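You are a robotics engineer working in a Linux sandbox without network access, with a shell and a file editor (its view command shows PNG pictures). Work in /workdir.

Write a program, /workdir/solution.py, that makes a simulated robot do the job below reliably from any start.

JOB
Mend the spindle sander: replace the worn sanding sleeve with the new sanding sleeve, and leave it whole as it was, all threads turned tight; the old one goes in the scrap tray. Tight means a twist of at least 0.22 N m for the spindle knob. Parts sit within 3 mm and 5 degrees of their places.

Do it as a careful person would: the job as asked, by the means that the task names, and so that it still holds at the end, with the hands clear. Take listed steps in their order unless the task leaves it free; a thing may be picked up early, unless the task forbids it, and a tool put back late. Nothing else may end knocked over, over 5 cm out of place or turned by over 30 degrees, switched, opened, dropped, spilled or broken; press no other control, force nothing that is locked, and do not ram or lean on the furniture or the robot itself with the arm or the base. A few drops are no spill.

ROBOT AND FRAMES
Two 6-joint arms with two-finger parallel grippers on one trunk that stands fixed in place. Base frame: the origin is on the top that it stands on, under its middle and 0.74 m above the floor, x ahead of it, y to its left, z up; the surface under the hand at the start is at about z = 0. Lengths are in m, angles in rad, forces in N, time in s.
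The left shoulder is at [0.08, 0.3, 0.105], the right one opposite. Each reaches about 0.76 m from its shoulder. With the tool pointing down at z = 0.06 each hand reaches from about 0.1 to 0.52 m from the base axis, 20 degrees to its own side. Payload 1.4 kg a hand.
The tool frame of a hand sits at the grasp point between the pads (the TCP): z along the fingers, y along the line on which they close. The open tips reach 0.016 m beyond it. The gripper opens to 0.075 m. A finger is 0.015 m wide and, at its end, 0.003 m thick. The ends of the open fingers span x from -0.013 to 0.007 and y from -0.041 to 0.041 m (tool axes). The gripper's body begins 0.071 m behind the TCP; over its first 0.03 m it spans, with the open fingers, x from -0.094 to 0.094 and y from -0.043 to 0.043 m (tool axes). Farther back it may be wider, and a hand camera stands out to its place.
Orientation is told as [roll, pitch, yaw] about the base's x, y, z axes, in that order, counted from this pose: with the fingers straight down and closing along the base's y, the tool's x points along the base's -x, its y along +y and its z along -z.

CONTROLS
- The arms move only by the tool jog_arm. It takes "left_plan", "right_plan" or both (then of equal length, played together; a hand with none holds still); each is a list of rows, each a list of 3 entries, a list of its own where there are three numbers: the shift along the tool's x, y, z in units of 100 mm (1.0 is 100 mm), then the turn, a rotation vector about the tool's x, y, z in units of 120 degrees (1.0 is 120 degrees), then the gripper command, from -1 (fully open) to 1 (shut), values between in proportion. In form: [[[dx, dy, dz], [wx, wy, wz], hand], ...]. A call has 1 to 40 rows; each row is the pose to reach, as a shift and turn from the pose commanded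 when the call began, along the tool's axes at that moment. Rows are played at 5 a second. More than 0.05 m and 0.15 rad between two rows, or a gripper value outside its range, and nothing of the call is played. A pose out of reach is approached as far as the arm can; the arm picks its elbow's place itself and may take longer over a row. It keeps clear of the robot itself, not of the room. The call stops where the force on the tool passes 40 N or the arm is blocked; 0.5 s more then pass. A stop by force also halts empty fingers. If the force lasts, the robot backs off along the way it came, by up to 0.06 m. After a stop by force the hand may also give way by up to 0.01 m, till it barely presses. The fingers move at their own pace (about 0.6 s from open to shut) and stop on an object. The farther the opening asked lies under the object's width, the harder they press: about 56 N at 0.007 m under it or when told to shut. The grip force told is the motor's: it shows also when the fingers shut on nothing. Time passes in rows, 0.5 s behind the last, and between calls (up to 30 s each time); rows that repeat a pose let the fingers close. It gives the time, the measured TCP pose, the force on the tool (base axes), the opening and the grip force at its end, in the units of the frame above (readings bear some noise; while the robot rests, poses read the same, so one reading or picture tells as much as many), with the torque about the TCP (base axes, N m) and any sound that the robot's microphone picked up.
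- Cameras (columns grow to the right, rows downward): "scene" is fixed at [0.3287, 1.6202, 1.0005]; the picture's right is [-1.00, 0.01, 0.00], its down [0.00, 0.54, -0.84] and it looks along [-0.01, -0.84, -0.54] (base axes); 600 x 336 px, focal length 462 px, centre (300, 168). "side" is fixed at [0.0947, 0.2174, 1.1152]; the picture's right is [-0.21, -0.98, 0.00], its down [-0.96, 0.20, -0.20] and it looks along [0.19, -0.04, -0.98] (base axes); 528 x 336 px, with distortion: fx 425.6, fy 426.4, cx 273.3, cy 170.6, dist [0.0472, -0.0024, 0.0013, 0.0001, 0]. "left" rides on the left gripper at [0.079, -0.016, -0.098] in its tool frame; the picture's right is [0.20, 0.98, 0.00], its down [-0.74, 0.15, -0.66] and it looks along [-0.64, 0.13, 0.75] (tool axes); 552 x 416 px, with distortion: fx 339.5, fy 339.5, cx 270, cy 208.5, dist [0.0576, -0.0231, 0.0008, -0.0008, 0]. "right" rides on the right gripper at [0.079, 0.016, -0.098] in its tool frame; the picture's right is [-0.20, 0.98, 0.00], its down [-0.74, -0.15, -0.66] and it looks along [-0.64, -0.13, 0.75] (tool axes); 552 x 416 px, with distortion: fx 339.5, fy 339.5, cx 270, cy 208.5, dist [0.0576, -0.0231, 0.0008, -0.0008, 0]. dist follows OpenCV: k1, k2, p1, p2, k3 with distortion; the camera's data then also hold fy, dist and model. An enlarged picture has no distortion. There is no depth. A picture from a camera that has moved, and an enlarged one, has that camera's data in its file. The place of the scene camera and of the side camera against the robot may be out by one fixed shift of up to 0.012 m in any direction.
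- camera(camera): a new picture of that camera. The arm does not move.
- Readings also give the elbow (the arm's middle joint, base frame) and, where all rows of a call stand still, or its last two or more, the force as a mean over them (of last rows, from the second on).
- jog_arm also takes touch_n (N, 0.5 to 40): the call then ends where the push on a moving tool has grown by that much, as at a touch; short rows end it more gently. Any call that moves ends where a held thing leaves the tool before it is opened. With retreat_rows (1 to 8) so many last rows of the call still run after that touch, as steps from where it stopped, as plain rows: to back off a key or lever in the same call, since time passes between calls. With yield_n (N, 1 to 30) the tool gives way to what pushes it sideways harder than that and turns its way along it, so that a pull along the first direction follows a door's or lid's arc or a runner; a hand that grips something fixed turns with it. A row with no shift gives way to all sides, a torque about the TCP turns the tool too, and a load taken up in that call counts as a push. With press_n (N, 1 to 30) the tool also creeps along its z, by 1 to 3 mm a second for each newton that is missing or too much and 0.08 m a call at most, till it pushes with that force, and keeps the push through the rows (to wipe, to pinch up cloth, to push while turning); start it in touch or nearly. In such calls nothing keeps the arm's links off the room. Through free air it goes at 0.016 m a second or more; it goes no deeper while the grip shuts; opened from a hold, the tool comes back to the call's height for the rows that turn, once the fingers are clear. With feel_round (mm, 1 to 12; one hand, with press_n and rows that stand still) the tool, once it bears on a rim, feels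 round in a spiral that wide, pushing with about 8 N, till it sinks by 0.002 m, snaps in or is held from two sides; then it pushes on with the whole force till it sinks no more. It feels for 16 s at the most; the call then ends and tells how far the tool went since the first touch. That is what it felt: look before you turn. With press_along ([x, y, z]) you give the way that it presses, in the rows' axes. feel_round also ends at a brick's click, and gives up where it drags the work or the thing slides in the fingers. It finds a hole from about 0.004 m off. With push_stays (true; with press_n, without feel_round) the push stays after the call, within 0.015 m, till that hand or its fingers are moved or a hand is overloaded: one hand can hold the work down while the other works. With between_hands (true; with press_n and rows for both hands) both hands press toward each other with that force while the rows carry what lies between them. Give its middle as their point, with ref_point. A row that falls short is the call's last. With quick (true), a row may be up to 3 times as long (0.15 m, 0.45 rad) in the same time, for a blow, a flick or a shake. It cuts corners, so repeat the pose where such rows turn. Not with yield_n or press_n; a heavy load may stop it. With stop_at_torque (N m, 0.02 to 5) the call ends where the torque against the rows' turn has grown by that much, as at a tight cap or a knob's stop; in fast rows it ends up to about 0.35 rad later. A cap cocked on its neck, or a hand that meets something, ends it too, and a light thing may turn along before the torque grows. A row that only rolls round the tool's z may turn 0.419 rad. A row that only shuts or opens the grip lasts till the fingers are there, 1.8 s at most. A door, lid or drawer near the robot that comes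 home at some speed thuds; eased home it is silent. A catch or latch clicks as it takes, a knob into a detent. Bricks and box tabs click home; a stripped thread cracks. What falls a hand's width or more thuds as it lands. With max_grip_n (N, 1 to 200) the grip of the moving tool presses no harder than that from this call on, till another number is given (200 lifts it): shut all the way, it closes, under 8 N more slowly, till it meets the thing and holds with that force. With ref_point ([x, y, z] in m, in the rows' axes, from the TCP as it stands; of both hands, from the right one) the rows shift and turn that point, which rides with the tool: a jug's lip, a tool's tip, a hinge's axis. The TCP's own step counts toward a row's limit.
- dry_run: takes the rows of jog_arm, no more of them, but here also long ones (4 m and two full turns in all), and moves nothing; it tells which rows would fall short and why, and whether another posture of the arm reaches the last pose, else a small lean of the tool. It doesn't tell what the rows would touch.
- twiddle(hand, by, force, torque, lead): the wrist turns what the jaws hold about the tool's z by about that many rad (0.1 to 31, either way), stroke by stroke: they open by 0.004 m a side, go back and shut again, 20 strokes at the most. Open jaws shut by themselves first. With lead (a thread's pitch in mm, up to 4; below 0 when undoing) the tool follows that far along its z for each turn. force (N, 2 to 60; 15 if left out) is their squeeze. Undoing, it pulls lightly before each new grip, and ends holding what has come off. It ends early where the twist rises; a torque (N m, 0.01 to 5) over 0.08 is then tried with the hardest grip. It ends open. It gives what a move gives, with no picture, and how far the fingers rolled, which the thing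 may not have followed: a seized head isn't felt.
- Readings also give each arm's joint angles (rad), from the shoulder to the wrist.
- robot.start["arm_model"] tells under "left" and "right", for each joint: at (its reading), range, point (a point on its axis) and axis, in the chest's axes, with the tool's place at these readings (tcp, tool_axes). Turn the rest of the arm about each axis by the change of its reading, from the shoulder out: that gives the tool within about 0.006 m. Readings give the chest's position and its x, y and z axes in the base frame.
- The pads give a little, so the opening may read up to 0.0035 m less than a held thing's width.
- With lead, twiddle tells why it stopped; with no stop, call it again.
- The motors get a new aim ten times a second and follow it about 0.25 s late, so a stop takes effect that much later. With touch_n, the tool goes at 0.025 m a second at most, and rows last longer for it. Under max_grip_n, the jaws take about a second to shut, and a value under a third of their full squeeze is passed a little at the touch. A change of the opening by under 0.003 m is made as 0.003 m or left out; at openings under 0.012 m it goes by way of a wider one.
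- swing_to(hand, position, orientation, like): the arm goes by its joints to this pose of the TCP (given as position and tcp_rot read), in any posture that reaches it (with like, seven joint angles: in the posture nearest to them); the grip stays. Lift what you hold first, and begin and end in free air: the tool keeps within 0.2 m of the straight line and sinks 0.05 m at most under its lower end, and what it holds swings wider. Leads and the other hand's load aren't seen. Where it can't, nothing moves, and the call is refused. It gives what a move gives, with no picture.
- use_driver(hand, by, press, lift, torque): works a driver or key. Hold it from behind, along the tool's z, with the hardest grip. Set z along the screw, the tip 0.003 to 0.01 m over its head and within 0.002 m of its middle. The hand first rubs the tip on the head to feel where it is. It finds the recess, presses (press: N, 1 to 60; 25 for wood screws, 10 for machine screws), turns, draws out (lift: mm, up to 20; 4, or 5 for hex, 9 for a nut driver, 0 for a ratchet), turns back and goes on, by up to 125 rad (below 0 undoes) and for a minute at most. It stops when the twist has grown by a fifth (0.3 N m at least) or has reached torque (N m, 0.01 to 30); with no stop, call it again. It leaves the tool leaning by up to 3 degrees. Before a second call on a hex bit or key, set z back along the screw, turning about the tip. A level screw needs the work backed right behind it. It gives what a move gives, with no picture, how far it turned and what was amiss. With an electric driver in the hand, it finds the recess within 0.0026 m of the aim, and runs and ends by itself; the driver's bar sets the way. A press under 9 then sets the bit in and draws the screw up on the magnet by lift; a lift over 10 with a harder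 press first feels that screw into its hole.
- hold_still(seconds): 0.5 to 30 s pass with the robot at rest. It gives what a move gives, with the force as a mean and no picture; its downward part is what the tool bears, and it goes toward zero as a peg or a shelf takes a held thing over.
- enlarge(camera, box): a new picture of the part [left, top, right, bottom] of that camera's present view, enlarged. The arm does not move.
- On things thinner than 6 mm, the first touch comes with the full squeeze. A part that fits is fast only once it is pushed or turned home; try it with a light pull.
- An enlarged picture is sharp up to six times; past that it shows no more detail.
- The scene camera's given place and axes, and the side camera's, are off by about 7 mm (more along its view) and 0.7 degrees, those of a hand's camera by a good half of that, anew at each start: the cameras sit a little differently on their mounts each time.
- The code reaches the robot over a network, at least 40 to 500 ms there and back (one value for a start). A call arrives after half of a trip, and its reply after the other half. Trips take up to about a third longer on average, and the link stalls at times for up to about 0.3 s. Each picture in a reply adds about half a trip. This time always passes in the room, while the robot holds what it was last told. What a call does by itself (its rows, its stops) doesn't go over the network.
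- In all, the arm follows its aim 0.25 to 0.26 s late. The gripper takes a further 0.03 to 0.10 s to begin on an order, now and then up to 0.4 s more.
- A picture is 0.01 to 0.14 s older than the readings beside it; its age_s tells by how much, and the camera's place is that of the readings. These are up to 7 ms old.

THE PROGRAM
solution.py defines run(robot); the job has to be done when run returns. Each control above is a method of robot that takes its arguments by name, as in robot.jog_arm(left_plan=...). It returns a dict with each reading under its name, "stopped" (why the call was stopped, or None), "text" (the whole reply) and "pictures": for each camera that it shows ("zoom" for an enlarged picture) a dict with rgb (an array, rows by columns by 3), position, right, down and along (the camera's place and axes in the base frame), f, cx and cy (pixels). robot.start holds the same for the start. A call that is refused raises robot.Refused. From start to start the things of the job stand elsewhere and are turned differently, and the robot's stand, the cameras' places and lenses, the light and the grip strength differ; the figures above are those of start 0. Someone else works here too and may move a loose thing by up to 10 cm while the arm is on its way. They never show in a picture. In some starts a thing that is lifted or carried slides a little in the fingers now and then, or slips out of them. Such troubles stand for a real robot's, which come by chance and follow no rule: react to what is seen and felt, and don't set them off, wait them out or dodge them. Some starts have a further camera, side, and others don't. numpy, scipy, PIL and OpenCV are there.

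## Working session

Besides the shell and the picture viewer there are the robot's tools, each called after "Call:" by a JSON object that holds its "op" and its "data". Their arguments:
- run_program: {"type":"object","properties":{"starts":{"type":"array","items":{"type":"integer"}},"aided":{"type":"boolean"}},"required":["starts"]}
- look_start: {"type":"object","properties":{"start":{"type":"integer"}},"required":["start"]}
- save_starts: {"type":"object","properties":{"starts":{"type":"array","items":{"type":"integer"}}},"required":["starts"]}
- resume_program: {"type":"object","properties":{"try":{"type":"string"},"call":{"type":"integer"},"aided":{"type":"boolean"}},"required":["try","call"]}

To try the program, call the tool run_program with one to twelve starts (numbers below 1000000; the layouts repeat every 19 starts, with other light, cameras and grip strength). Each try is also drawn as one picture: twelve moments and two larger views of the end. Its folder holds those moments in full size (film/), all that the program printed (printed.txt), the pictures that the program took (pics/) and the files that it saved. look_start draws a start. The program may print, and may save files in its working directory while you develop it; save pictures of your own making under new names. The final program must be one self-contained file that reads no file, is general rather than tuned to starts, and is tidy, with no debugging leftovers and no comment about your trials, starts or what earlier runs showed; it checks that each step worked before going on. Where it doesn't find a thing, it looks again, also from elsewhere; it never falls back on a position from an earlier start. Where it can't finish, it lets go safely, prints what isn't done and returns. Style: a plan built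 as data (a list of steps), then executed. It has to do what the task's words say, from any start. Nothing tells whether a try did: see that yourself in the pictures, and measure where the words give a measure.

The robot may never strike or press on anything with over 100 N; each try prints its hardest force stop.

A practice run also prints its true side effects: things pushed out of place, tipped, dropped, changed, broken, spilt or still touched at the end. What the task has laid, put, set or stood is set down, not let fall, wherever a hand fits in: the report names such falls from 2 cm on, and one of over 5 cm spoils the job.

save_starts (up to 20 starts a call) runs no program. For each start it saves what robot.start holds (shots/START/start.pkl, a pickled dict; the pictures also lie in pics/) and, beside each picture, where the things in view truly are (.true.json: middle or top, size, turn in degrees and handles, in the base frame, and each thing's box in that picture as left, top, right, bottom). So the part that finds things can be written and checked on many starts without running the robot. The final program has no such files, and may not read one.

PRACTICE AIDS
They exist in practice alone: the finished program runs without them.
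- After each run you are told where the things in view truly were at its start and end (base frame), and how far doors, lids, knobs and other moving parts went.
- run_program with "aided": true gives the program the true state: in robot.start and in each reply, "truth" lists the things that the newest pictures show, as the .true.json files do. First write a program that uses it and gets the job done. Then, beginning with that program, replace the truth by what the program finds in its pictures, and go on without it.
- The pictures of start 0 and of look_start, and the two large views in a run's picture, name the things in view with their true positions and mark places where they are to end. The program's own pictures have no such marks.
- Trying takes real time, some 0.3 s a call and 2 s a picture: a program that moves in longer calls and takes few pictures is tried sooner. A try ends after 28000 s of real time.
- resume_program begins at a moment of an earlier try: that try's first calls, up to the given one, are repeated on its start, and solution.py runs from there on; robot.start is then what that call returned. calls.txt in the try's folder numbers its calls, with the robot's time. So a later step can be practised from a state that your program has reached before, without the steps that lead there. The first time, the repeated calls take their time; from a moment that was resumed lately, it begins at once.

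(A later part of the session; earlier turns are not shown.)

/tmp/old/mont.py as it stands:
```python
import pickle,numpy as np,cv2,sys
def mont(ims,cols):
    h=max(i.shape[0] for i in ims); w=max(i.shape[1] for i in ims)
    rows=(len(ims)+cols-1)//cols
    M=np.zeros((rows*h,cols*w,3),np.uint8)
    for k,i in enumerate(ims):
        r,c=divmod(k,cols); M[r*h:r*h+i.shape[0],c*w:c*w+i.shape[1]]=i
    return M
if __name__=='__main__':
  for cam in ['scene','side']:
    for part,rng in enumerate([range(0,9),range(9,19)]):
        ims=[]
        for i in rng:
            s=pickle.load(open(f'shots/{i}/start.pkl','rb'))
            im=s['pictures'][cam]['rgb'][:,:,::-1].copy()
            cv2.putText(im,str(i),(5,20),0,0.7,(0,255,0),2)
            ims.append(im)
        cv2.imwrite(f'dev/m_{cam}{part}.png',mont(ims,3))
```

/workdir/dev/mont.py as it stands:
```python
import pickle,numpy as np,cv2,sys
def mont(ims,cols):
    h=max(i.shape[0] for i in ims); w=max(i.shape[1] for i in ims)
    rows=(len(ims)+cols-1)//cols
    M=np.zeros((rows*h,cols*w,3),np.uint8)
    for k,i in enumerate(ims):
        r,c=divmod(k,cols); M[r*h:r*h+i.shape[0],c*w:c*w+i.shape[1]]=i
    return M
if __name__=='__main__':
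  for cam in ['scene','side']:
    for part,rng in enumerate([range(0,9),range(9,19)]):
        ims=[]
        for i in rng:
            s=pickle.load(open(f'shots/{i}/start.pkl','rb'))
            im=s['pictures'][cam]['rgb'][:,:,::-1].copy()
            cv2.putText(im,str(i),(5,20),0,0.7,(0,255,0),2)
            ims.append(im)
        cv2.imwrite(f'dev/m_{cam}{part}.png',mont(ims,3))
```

Call:
{"op": "run_program", "data": {"starts": [4000,4001,4002,4003,4004,4005,4006,4007,4008,4009,4010,4011]}}

```text
start 4000: the program ran to its end; ended at 757 s after 492 calls; force stops 0; side effects: none; picture: runs/050_start4000/film.png
truly, at the start (base frame, m): new sanding sleeve middle [0.385, -0.227, 0.025], turned -79.0 degrees; spindle washer middle [0.27, -0.035, 0.061], turned -90.0 degrees; spindle knob middle [0.27, -0.035, 0.077], turned -90.0 degrees; worn sanding sleeve middle [0.27, -0.035, 0.033], turned -90.0 degrees; scrap tray top [0.457, 0.194, 0.004], turned -52.0 degrees; wide sanding sleeve middle [0.36, -0.375, 0.025], turned -90.0 degrees; scrap tray middle [0.457, 0.194, 0.02], turned -52.0 degrees; maple shelf bracket middle [0.698, 0.383, 0.01], turned -82.0 degrees; cherry shelf bracket middle [0.694, -0.465, 0.01], turned -104.0 degrees; spindle sander leaflet middle [0.691, -0.019, 0.133], turned -93.0 degrees
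truly, at the end (base frame, m): sanding drum middle [0.27, -0.035, 0.033], turned -90.0 degrees; new sanding sleeve middle [0.27, -0.036, 0.033], turned -52.0 degrees; spindle washer middle [0.269, -0.035, 0.06], turned -125.0 degrees; spindle knob middle [0.27, -0.035, 0.076], turned 172.0 degrees; worn sanding sleeve middle [0.454, 0.192, 0.029], turned -82.0 degrees; scrap tray top [0.457, 0.194, 0.004], turned -52.0 degrees; wide sanding sleeve middle [0.36, -0.375, 0.025], turned -90.0 degrees; scrap tray middle [0.457, 0.194, 0.02], turned -52.0 degrees
Done: find the sander
Done: calibrate the hands on its plate
Done: find the scrap tray
Done: find the new sleeve
Done: unscrew the knob
Done: lay the knob aside
Done: lay the washer aside
Done: put the worn sleeve in the scrap tray
Done: put the new sleeve on the drum
Done: put the washer back
Done: put the knob back
The knob bears 0.72 N m.
Done: tighten the knob
Done: take the hands away

start 4001: the program ran to its end; ended at 826 s after 510 calls; force stops 0; side effects: none; picture: runs/050_start4001/film.png
truly, at the start (base frame, m): new sanding sleeve middle [0.178, -0.059, 0.025], turned 95.0 degrees; spindle washer middle [0.27, 0.165, 0.061], turned -90.0 degrees; spindle knob middle [0.27, 0.165, 0.077], turned -90.0 degrees; worn sanding sleeve middle [0.27, 0.165, 0.033], turned -90.0 degrees; scrap tray top [0.421, 0.449, 0.004], turned -82.0 degrees; wide sanding sleeve middle [0.36, -0.175, 0.025], turned -90.0 degrees; scrap tray middle [0.421, 0.449, 0.02], turned -82.0 degrees; spindle sander leaflet middle [0.638, 0.266, 0.133], turned -91.0 degrees; cherry shelf bracket middle [0.694, -0.265, 0.01], turned -104.0 degrees; maple shelf bracket middle [0.698, 0.583,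 0.01], turned -82.0 degrees
truly, at the end (base frame, m): new sanding sleeve middle [0.27, 0.165, 0.033], turned 149.0 degrees; spindle washer middle [0.271, 0.165, 0.06], turned -102.0 degrees; spindle knob middle [0.27, 0.165, 0.076], turned 148.0 degrees; worn sanding sleeve middle [0.418, 0.448, 0.029], turned -38.0 degrees; scrap tray top [0.421, 0.449, 0.004], turned -82.0 degrees; scrap tray middle [0.421, 0.449, 0.02], turned -82.0 degrees; wide sanding sleeve middle [0.36, -0.175, 0.025], turned -90.0 degrees; pull backplate middle [0.309, -0.75, 0.026], turned -90.0 degrees; spindle sander leaflet middle [0.638, 0.266, 0.133], turned -91.0 degrees; hardware board middle [0.335, -0.75, 0.014], turned -90.0 degrees
Done: find the sander
Done: calibrate the hands on its plate
Done: find the scrap tray
Done: find the new sleeve
Done: unscrew the knob
Done: lay the knob aside
Done: lay the washer aside
Done: put the worn sleeve in the scrap tray
Done: put the new sleeve on the drum
Done: put the washer back
Done: put the knob back
The knob bears 0.95 N m.
Done: tighten the knob
Done: take the hands away

start 4002: the program ran to its end; ended at 742 s after 482 calls; force stops 0; side effects: none; picture: runs/050_start4002/film.png
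truly, at the start (base frame, m): new sanding sleeve middle [0.43, -0.135, 0.025], turned -46.0 degrees; spindle washer middle [0.286, -0.187, 0.061], turned -45.0 degrees; spindle knob middle [0.286, -0.187, 0.077], turned -45.0 degrees; worn sanding sleeve middle [0.286, -0.187, 0.033], turned -45.0 degrees; scrap tray top [0.245, 0.064, 0.004], turned -77.0 degrees; maple shelf bracket middle [0.294, 0.41, 0.01], turned -37.0 degrees; wide sanding sleeve middle [0.59, -0.364, 0.025], turned -45.0 degrees; scrap tray middle [0.245, 0.064, 0.02], turned -77.0 degrees; spindle sander leaflet middle [0.548, 0.155, 0.133], turned -50.0 degrees
truly, at the end (base frame, m): new sanding sleeve middle [0.286, -0.188, 0.033], turned -5.0 degrees; spindle washer middle [0.287, -0.188, 0.06], turned -67.0 degrees; spindle knob middle [0.286, -0.187, 0.076], turned -36.0 degrees; worn sanding sleeve middle [0.253, 0.074, 0.029], turned -61.0 degrees; scrap tray top [0.245, 0.064, 0.004], turned -77.0 degrees; maple shelf bracket middle [0.294, 0.41, 0.01], turned -37.0 degrees; scrap tray middle [0.245, 0.064, 0.02], turned -77.0 degrees; spindle sander leaflet middle [0.548, 0.155, 0.133], turned -50.0 degrees; wide sanding sleeve middle [0.59, -0.364, 0.025], turned -45.0 degrees
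Done: find the sander
Done: calibrate the hands on its plate
Done: find the scrap tray
Done: find the new sleeve
Done: unscrew the knob
Done: lay the knob aside
Done: lay the washer aside
Done: put the worn sleeve in the scrap tray
Done: put the new sleeve on the drum
Done: put the washer back
Done: put the knob back
The knob bears 0.71 N m.
Done: tighten the knob
Done: take the hands away

start 4003: the program ran to its end; ended at 750 s after 478 calls; force stops 0; side effects: none; picture: runs/050_start4003/film.png
truly, at the start (base frame, m): new sanding sleeve middle [0.437, -0.152, 0.025], turned -47.0 degrees; spindle washer middle [0.27, -0.035, 0.061], turned -90.0 degrees; spindle knob middle [0.27, -0.035, 0.077], turned -90.0 degrees; worn sanding sleeve middle [0.27, -0.035, 0.033], turned -90.0 degrees; scrap tray top [0.262, 0.253, 0.004], turned -120.0 degrees; wide sanding sleeve middle [0.36, -0.375, 0.025], turned -90.0 degrees; scrap tray middle [0.262, 0.253, 0.02], turned -120.0 degrees; maple shelf bracket middle [0.698, 0.383, 0.01], turned -82.0 degrees; cherry shelf bracket middle [0.694, -0.465, 0.01], turned -104.0 degrees; spindle sander leaflet middle [0.677, 0.072, 0.133], turned -89.0 degrees
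truly, at the end (base frame, m): new sanding sleeve middle [0.27, -0.035, 0.033], turned 32.0 degrees; spindle washer middle [0.27, -0.034, 0.06], turned -88.0 degrees; spindle knob middle [0.27, -0.035, 0.076], turned 175.0 degrees; worn sanding sleeve middle [0.26, 0.254, 0.029], turned -35.0 degrees; scrap tray top [0.262, 0.253, 0.004], turned -120.0 degrees; wide sanding sleeve middle [0.36, -0.375, 0.025], turned -90.0 degrees; scrap tray middle [0.262, 0.253, 0.02], turned -120.0 degrees
Done: find the sander
Done: calibrate the hands on its plate
Done: find the scrap tray
Done: find the new sleeve
Done: unscrew the knob
Done: lay the knob aside
Done: lay the washer aside
Done: put the worn sleeve in the scrap tray
Done: put the new sleeve on the drum
Done: put the washer back
Done: put the knob back
The knob bears 0.70 N m.
Done: tighten the knob
Done: take the hands away

start 4004: the program ran to its end; ended at 865 s after 477 calls; force stops 0; side effects: none; picture: runs/050_start4004/film.png
truly, at the start (base frame, m): new sanding sleeve middle [0.461, -0.058, 0.025], turned 95.0 degrees; spindle washer middle [0.27, -0.035, 0.061], turned -90.0 degrees; spindle knob middle [0.27, -0.035, 0.077], turned -90.0 degrees; worn sanding sleeve middle [0.27, -0.035, 0.033], turned -90.0 degrees; scrap tray top [0.398, 0.252, 0.004], turned -52.0 degrees; scrap tray middle [0.398, 0.252, 0.02], turned -52.0 degrees; wide sanding sleeve middle [0.36, -0.375, 0.025], turned -90.0 degrees; maple shelf bracket middle [0.698, 0.383, 0.01], turned -82.0 degrees; cherry shelf bracket middle [0.694, -0.465, 0.01], turned -104.0 degrees; spindle sander leaflet middle [0.661, -0.002, 0.133], turned -78.0 degrees
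truly, at the end (base frame, m): new sanding sleeve middle [0.27, -0.036, 0.033], turned -12.0 degrees; spindle washer middle [0.271, -0.035, 0.06], turned -99.0 degrees; spindle knob middle [0.27, -0.035, 0.076], turned 172.0 degrees; worn sanding sleeve middle [0.396, 0.253, 0.029], turned -39.0 degrees; scrap tray top [0.398, 0.252, 0.004], turned -52.0 degrees; wide sanding sleeve middle [0.36, -0.375, 0.025], turned -90.0 degrees; scrap tray middle [0.398, 0.252, 0.02], turned -52.0 degrees
Done: find the sander
Done: calibrate the hands on its plate
Done: find the scrap tray
Done: find the new sleeve
Done: unscrew the knob
Done: lay the knob aside
Done: lay the washer aside
Done: put the worn sleeve in the scrap tray
Done: put the new sleeve on the drum
Done: put the washer back
Done: put the knob back
The knob bears 0.65 N m.
Done: tighten the knob
Done: take the hands away

start 4005: the program ran to its end; ended at 922 s after 489 calls; force stops 0; side effects: none; picture: runs/050_start4005/film.png
truly, at the start (base frame, m): new sanding sleeve middle [0.19, -0.228, 0.025], turned 14.0 degrees; spindle washer middle [0.27, -0.035, 0.061], turned -90.0 degrees; spindle knob middle [0.27, -0.035, 0.077], turned -90.0 degrees; worn sanding sleeve middle [0.27, -0.035, 0.033], turned -90.0 degrees; scrap tray top [0.441, 0.251, 0.004], turned -114.0 degrees; scrap tray middle [0.441, 0.251, 0.02], turned -114.0 degrees; wide sanding sleeve middle [0.36, -0.375, 0.025], turned -90.0 degrees; spindle sander leaflet middle [0.596, -0.134, 0.133], turned -72.0 degrees; maple shelf bracket middle [0.698, 0.383, 0.01], turned -82.0 degrees; cherry shelf bracket middle [0.694, -0.465, 0.01], turned -104.0 degrees
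truly, at the end (base frame, m): new sanding sleeve middle [0.27, -0.036, 0.033], turned 54.0 degrees; spindle washer middle [0.27, -0.035, 0.06], turned -117.0 degrees; spindle knob middle [0.27, -0.035, 0.076], turned 175.0 degrees; worn sanding sleeve middle [0.44, 0.252, 0.029], turned -37.0 degrees; scrap tray top [0.441, 0.251, 0.004], turned -114.0 degrees; wide sanding sleeve middle [0.36, -0.375, 0.025], turned -90.0 degrees; scrap tray middle [0.441, 0.251, 0.02], turned -114.0 degrees; spindle sander leaflet middle [0.596, -0.134, 0.133], turned -72.0 degrees
Done: find the sander
Done: calibrate the hands on its plate
Done: find the scrap tray
Done: find the new sleeve
Done: unscrew the knob
Done: lay the knob aside
Done: lay the washer aside
Done: put the worn sleeve in the scrap tray
Done: put the new sleeve on the drum
Done: put the washer back
Done: put the knob back
The knob bears 0.66 N m.
Done: tighten the knob
Done: take the hands away

start 4006: the program ran to its end; ended at 956 s after 499 calls; force stops 0; side effects: none; picture: runs/050_start4006/film.png
truly, at the start (base frame, m): new sanding sleeve middle [0.429, -0.136, 0.025], turned -107.0 degrees; spindle washer middle [0.27, -0.035, 0.061], turned -90.0 degrees; spindle knob middle [0.27, -0.035, 0.077], turned -90.0 degrees; worn sanding sleeve middle [0.27, -0.035, 0.033], turned -90.0 degrees; scrap tray top [0.294, 0.287, 0.004], turned -56.0 degrees; wide sanding sleeve middle [0.36, -0.375, 0.025], turned -90.0 degrees; scrap tray middle [0.294, 0.287, 0.02], turned -56.0 degrees; maple shelf bracket middle [0.698, 0.383, 0.01], turned -82.0 degrees; cherry shelf bracket middle [0.694, -0.465, 0.01], turned -104.0 degrees; spindle sander leaflet middle [0.646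, 0.012, 0.133], turned -85.0 degrees
truly, at the end (base frame, m): new sanding sleeve middle [0.27, -0.036, 0.033], turned -87.0 degrees; spindle washer middle [0.27, -0.035, 0.06], turned -113.0 degrees; spindle knob middle [0.27, -0.035, 0.076], turned 171.0 degrees; worn sanding sleeve middle [0.295, 0.289, 0.029], turned -38.0 degrees; scrap tray top [0.294, 0.287, 0.004], turned -56.0 degrees; scrap tray middle [0.294, 0.287, 0.02], turned -56.0 degrees; wide sanding sleeve middle [0.36, -0.375, 0.025], turned -90.0 degrees
Done: find the sander
Done: calibrate the hands on its plate
Done: find the scrap tray
Done: find the new sleeve
Done: unscrew the knob
Done: lay the knob aside
Done: lay the washer aside
Done: put the worn sleeve in the scrap tray
put the new sleeve on the drum: the new sleeve is not where it should be
Done: put the new sleeve on the drum
Done: put the washer back
Done: put the knob back
The knob bears 0.69 N m.
Done: tighten the knob
Done: take the hands away

start 4007: the program ran to its end; ended at 783 s after 493 calls; force stops 0; side effects: none; picture: runs/050_start4007/film.png
truly, at the start (base frame, m): new sanding sleeve middle [0.134, -0.09, 0.025], turned 77.0 degrees; spindle washer middle [0.27, -0.035, 0.061], turned -90.0 degrees; spindle knob middle [0.27, -0.035, 0.077], turned -90.0 degrees; worn sanding sleeve middle [0.27, -0.035, 0.033], turned -90.0 degrees; scrap tray top [0.413, 0.236, 0.004], turned -123.0 degrees; scrap tray middle [0.413, 0.236, 0.02], turned -123.0 degrees; wide sanding sleeve middle [0.36, -0.375, 0.025], turned -90.0 degrees; maple shelf bracket middle [0.698, 0.383, 0.01], turned -82.0 degrees; spindle sander leaflet middle [0.647, -0.073, 0.133], turned -92.0 degrees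; cherry shelf bracket middle [0.694, -0.465, 0.01], turned -104.0 degrees
truly, at the end (base frame, m): new sanding sleeve middle [0.27, -0.035, 0.033], turned 65.0 degrees; spindle washer middle [0.269, -0.034, 0.06], turned -108.0 degrees; spindle knob middle [0.27, -0.035, 0.076], turned 177.0 degrees; worn sanding sleeve middle [0.409, 0.238, 0.029], turned -33.0 degrees; scrap tray top [0.413, 0.236, 0.004], turned -123.0 degrees; wide sanding sleeve middle [0.36, -0.375, 0.025], turned -90.0 degrees; scrap tray middle [0.413, 0.236, 0.02], turned -123.0 degrees
Done: find the sander
Done: calibrate the hands on its plate
Done: find the scrap tray
Done: find the new sleeve
Done: unscrew the knob
Done: lay the knob aside
Done: lay the washer aside
Done: put the worn sleeve in the scrap tray
Done: put the new sleeve on the drum
Done: put the washer back
Done: put the knob back
The knob bears 0.75 N m.
Done: tighten the knob
Done: take the hands away

start 4008: the program ran to its end; ended at 947 s after 493 calls; force stops 0; side effects: none; picture: runs/050_start4008/film.png
truly, at the start (base frame, m): new sanding sleeve middle [0.13, -0.16, 0.025], turned 128.0 degrees; spindle washer middle [0.27, -0.035, 0.061], turned -90.0 degrees; spindle knob middle [0.27, -0.035, 0.077], turned -90.0 degrees; worn sanding sleeve middle [0.27, -0.035, 0.033], turned -90.0 degrees; scrap tray top [0.307, 0.244, 0.004], turned -88.0 degrees; wide sanding sleeve middle [0.36, -0.375, 0.025], turned -90.0 degrees; scrap tray middle [0.307, 0.244, 0.02], turned -88.0 degrees; spindle sander leaflet middle [0.607, -0.083, 0.133], turned -79.0 degrees; maple shelf bracket middle [0.698, 0.383, 0.01], turned -82.0 degrees; cherry shelf bracket middle [0.694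, -0.465, 0.01], turned -104.0 degrees
truly, at the end (base frame, m): new sanding sleeve middle [0.27, -0.035, 0.033], turned 126.0 degrees; spindle washer middle [0.27, -0.036, 0.06], turned -92.0 degrees; spindle knob middle [0.27, -0.035, 0.076], turned 168.0 degrees; worn sanding sleeve middle [0.293, 0.246, 0.029], turned -46.0 degrees; scrap tray top [0.307, 0.244, 0.004], turned -88.0 degrees; wide sanding sleeve middle [0.36, -0.375, 0.025], turned -90.0 degrees; scrap tray middle [0.307, 0.244, 0.02], turned -88.0 degrees
Done: find the sander
Done: calibrate the hands on its plate
Done: find the scrap tray
Done: find the new sleeve
Done: unscrew the knob
Done: lay the knob aside
Done: lay the washer aside
Done: put the worn sleeve in the scrap tray
Done: put the new sleeve on the drum
Done: put the washer back
Done: put the knob back
The knob bears 0.73 N m.
Done: tighten the knob
Done: take the hands away

start 4009: the program ran to its end; ended at 803 s after 491 calls; force stops 0; side effects: none; picture: runs/050_start4009/film.png
truly, at the start (base frame, m): new sanding sleeve middle [0.196, -0.067, 0.025], turned 96.0 degrees; spindle washer middle [0.27, 0.165, 0.061], turned -90.0 degrees; spindle knob middle [0.27, 0.165, 0.077], turned -90.0 degrees; worn sanding sleeve middle [0.27, 0.165, 0.033], turned -90.0 degrees; scrap tray top [0.371, 0.467, 0.004], turned -59.0 degrees; wide sanding sleeve middle [0.36, -0.175, 0.025], turned -90.0 degrees; scrap tray middle [0.371, 0.467, 0.02], turned -59.0 degrees; spindle sander leaflet middle [0.668, 0.226, 0.133], turned -99.0 degrees; cherry shelf bracket middle [0.694, -0.265, 0.01], turned -104.0 degrees; maple shelf bracket middle [0.698, 0.583, 0.01], turned -82.0 degrees
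truly, at the end (base frame, m): new sanding sleeve middle [0.27, 0.165, 0.033], turned 135.0 degrees; spindle washer middle [0.27, 0.165, 0.06], turned -107.0 degrees; spindle knob middle [0.27, 0.165, 0.076], turned 155.0 degrees; worn sanding sleeve middle [0.367, 0.466, 0.029], turned -38.0 degrees; scrap tray top [0.371, 0.467, 0.004], turned -59.0 degrees; scrap tray middle [0.371, 0.467, 0.02], turned -59.0 degrees; wide sanding sleeve middle [0.36, -0.175, 0.025], turned -90.0 degrees; pull backplate middle [0.309, -0.75, 0.026], turned -90.0 degrees; hardware board middle [0.335, -0.75, 0.014], turned -90.0 degrees; drawer pull middle [0.425, -0.75, 0.031], turned -90.0 degrees
Done: find the sander
Done: calibrate the hands on its plate
Done: find the scrap tray
Done: find the new sleeve
Done: unscrew the knob
Done: lay the knob aside
Done: lay the washer aside
Done: put the worn sleeve in the scrap tray
Done: put the new sleeve on the drum
Done: put the washer back
Done: put the knob back
The knob bears 0.74 N m.
Done: tighten the knob
Done: take the hands away

start 4010: the program ran to its end; ended at 814 s after 515 calls; force stops 0; side effects: none; picture: runs/050_start4010/film.png
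truly, at the start (base frame, m): new sanding sleeve middle [0.363, -0.229, 0.025], turned 152.0 degrees; spindle washer middle [0.27, -0.035, 0.061], turned -90.0 degrees; spindle knob middle [0.27, -0.035, 0.077], turned -90.0 degrees; worn sanding sleeve middle [0.27, -0.035, 0.033], turned -90.0 degrees; scrap tray top [0.354, 0.269, 0.004], turned -108.0 degrees; scrap tray middle [0.354, 0.269, 0.02], turned -108.0 degrees; wide sanding sleeve middle [0.36, -0.375, 0.025], turned -90.0 degrees; maple shelf bracket middle [0.698, 0.383, 0.01], turned -82.0 degrees; cherry shelf bracket middle [0.694, -0.465, 0.01], turned -104.0 degrees; spindle sander leaflet middle [0.669, -0.039, 0.133], turned -84.0 degrees
truly, at the end (base frame, m): new sanding sleeve middle [0.27, -0.035, 0.033], turned -166.0 degrees; spindle washer middle [0.27, -0.035, 0.06], turned -106.0 degrees; spindle knob middle [0.27, -0.035, 0.076], turned 176.0 degrees; worn sanding sleeve middle [0.354, 0.269, 0.029], turned -41.0 degrees; scrap tray top [0.354, 0.269, 0.004], turned -108.0 degrees; wide sanding sleeve middle [0.36, -0.375, 0.025], turned -90.0 degrees; scrap tray middle [0.354, 0.269, 0.02], turned -108.0 degrees
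Done: find the sander
Done: calibrate the hands on its plate
Done: find the scrap tray
Done: find the new sleeve
Done: unscrew the knob
Done: lay the knob aside
lay the washer aside: the washer slipped out of the fingers
Done: lay the washer aside
Done: put the worn sleeve in the scrap tray
Done: put the new sleeve on the drum
Done: put the washer back
Done: put the knob back
The knob bears 0.68 N m.
Done: tighten the knob
Done: take the hands away

start 4011: the program ran to its end; ended at 767 s after 503 calls; force stops 0; side effects: none; picture: runs/050_start4011/film.png
truly, at the start (base frame, m): new sanding sleeve middle [0.147, -0.217, 0.025], turned -80.0 degrees; spindle washer middle [0.27, -0.035, 0.061], turned -90.0 degrees; spindle knob middle [0.27, -0.035, 0.077], turned -90.0 degrees; worn sanding sleeve middle [0.27, -0.035, 0.033], turned -90.0 degrees; scrap tray top [0.252, 0.318, 0.004], turned -117.0 degrees; wide sanding sleeve middle [0.36, -0.375, 0.025], turned -90.0 degrees; scrap tray middle [0.252, 0.318, 0.02], turned -117.0 degrees; spindle sander leaflet middle [0.632, -0.112, 0.133], turned -104.0 degrees; maple shelf bracket middle [0.698, 0.383, 0.01], turned -82.0 degrees; cherry shelf bracket middle [0.694, -0.465, 0.01], turned -104.0 degrees
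truly, at the end (base frame, m): new sanding sleeve middle [0.27, -0.035, 0.033], turned -38.0 degrees; spindle washer middle [0.269, -0.034, 0.06], turned -85.0 degrees; spindle knob middle [0.27, -0.035, 0.076], turned -168.0 degrees; worn sanding sleeve middle [0.248, 0.318, 0.029], turned -10.0 degrees; scrap tray top [0.252, 0.318, 0.004], turned -117.0 degrees; scrap tray middle [0.252, 0.318, 0.02], turned -117.0 degrees; wide sanding sleeve middle [0.36, -0.375, 0.025], turned -90.0 degrees
Done: find the sander
Done: calibrate the hands on its plate
Done: find the scrap tray
Done: find the new sleeve
Done: unscrew the knob
Done: lay the knob aside
Done: lay the washer aside
Done: put the worn sleeve in the scrap tray
Done: put the new sleeve on the drum
Done: put the washer back
Done: put the knob back
The knob bears 0.67 N m.
Done: tighten the knob
Done: take the hands away
```

View /workdir/runs/050_start4010/film.png

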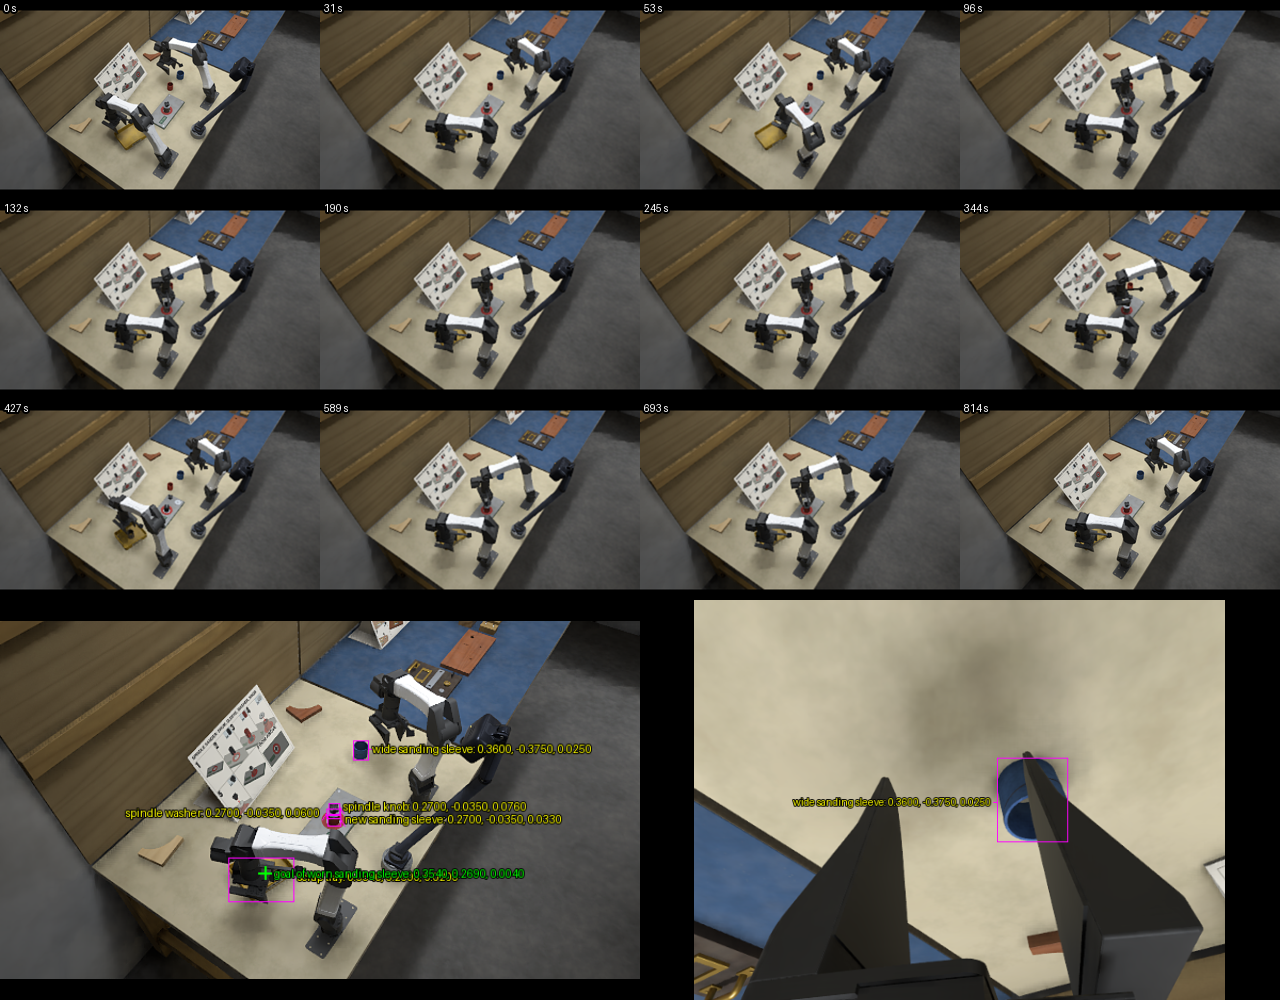

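```bash
cd /workdir; grep -il "crack\|thud" runs/050_*/calls.txt runs/050_*/printed.txt; head -c 600 runs/050_start4010/calls.txt; ls runs/050_start4006/pics | tr '\n' ' '
```

```text
1 1.1 s jog_arm
2 3.6 s jog_arm
3 6.1 s jog_arm
4 6.3 s camera
5 6.6 s camera
6 7.7 s dry_run
7 11.8 s jog_arm
8 12.0 s camera
9 12.8 s dry_run
10 15.7 s jog_arm
11 15.9 s camera
12 18.9 s jog_arm
13 19.1 s camera
14 21.7 s jog_arm
15 21.9 s camera
16 23.9 s jog_arm
17 24.1 s camera
18 26.2 s jog_arm
19 26.4 s camera
20 30.8 s jog_arm
21 34.9 s jog_arm
22 35.1 s camera
23 37.4 s jog_arm
24 37.6 s camera
25 39.7 s jog_arm
26 39.9 s camera
27 41.9 s jog_arm
28 42.1 s camera
29 46.8 s jog_arm
30 46.9 s camera
31 47.2 s camera
32 49.6 s dry_run
33 51.7 s jog_arm
34 51.9 s camera
35 52.7 s dry_run
000_left.json 000_left.png 000_right.json 000_right.png 000_scene.json 000_scene.png 000_side.json 000_side.png 005_scene.json 005_scene.png 006_side.json 006_side.png 010_right.json 010_right.png 013_right.json 013_right.png 016_right.json 016_right.png 019_right.json 019_right.png 021_right.json 021_right.png 024_right.json 024_right.png 028_left.json 028_left.png 031_left.json 031_left.png 033_left.json 033_left.png 036_left.json 036_left.png 039_scene.json 039_scene.png 040_side.json 040_side.png 044_left.json 044_left.png 048_left.json 048_left.png 050_scene.json 050_scene.png 051_side.json 051_side.png 055_right.json 055_right.png 058_right.json 058_right.png 064_right.json 064_right.png 082_right.json 082_right.png 092_right.json 092_right.png 102_right.json 102_right.png 112_right.json 112_right.png 122_right.json 122_right.png 131_right.json 131_right.png 141_right.json 141_right.png 150_right.json 150_right.png 159_right.json 159_right.png 169_right.json 169_right.png 178_right.json 178_right.png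 187_right.json 187_right.png 202_right.json 202_right.png 209_right.json 209_right.png 216_right.json 216_right.png 223_right.json 223_right.png 235_right.json 235_right.png 243_left.json 243_left.png 253_left.json 253_left.png 259_left.json 259_left.png 262_left.json 262_left.png 277_left.json 277_left.png 278_left.json 278_left.png 287_right.json 287_right.png 293_right.json 293_right.png 296_right.json 296_right.png 302_right.json 302_right.png 313_right.json 313_right.png 320_right.json 320_right.png 323_right.json 323_right.png 341_right.json 341_right.png 348_right.json 348_right.png 355_right.json 355_right.png 362_right.json 362_right.png 366_right.json 366_right.png 382_right.json 382_right.png 388_right.json 388_right.png 395_right.json 395_right.png 403_right.json 403_right.png 406_right.json 406_right.png 423_right.json 423_right.png 425_right.json 425_right.png 438_right.json 438_right.png 445_right.json 445_right.png 453_right.json 453_right.png 460_right.json 460_right.png 467_right.json 467_right.png 475_right.json 475_right.png 482_right.json 482_right.png 490_right.json 490_right.png 497_right.json 497_right.png 505_right.json 505_right.png 512_right.json 512_right.png 519_right.json 519_right.png 551_right.json 551_right.png 
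```

```bash
cd /workdir/dev; python - <<'E'
import cv2,numpy as np
from mont import mont
ims=[]
for n in ('055_right','058_right','287_right','293_right','296_right','302_right'):
    im=cv2.imread(f'/workdir/runs/050_start4006/pics/{n}.png'); cv2.putText(im,n,(3,14),0,0.5,(0,255,255),1); ims.append(im)
cv2.imwrite('v.png',mont(ims,3))
E
```

```text
(no output)
```

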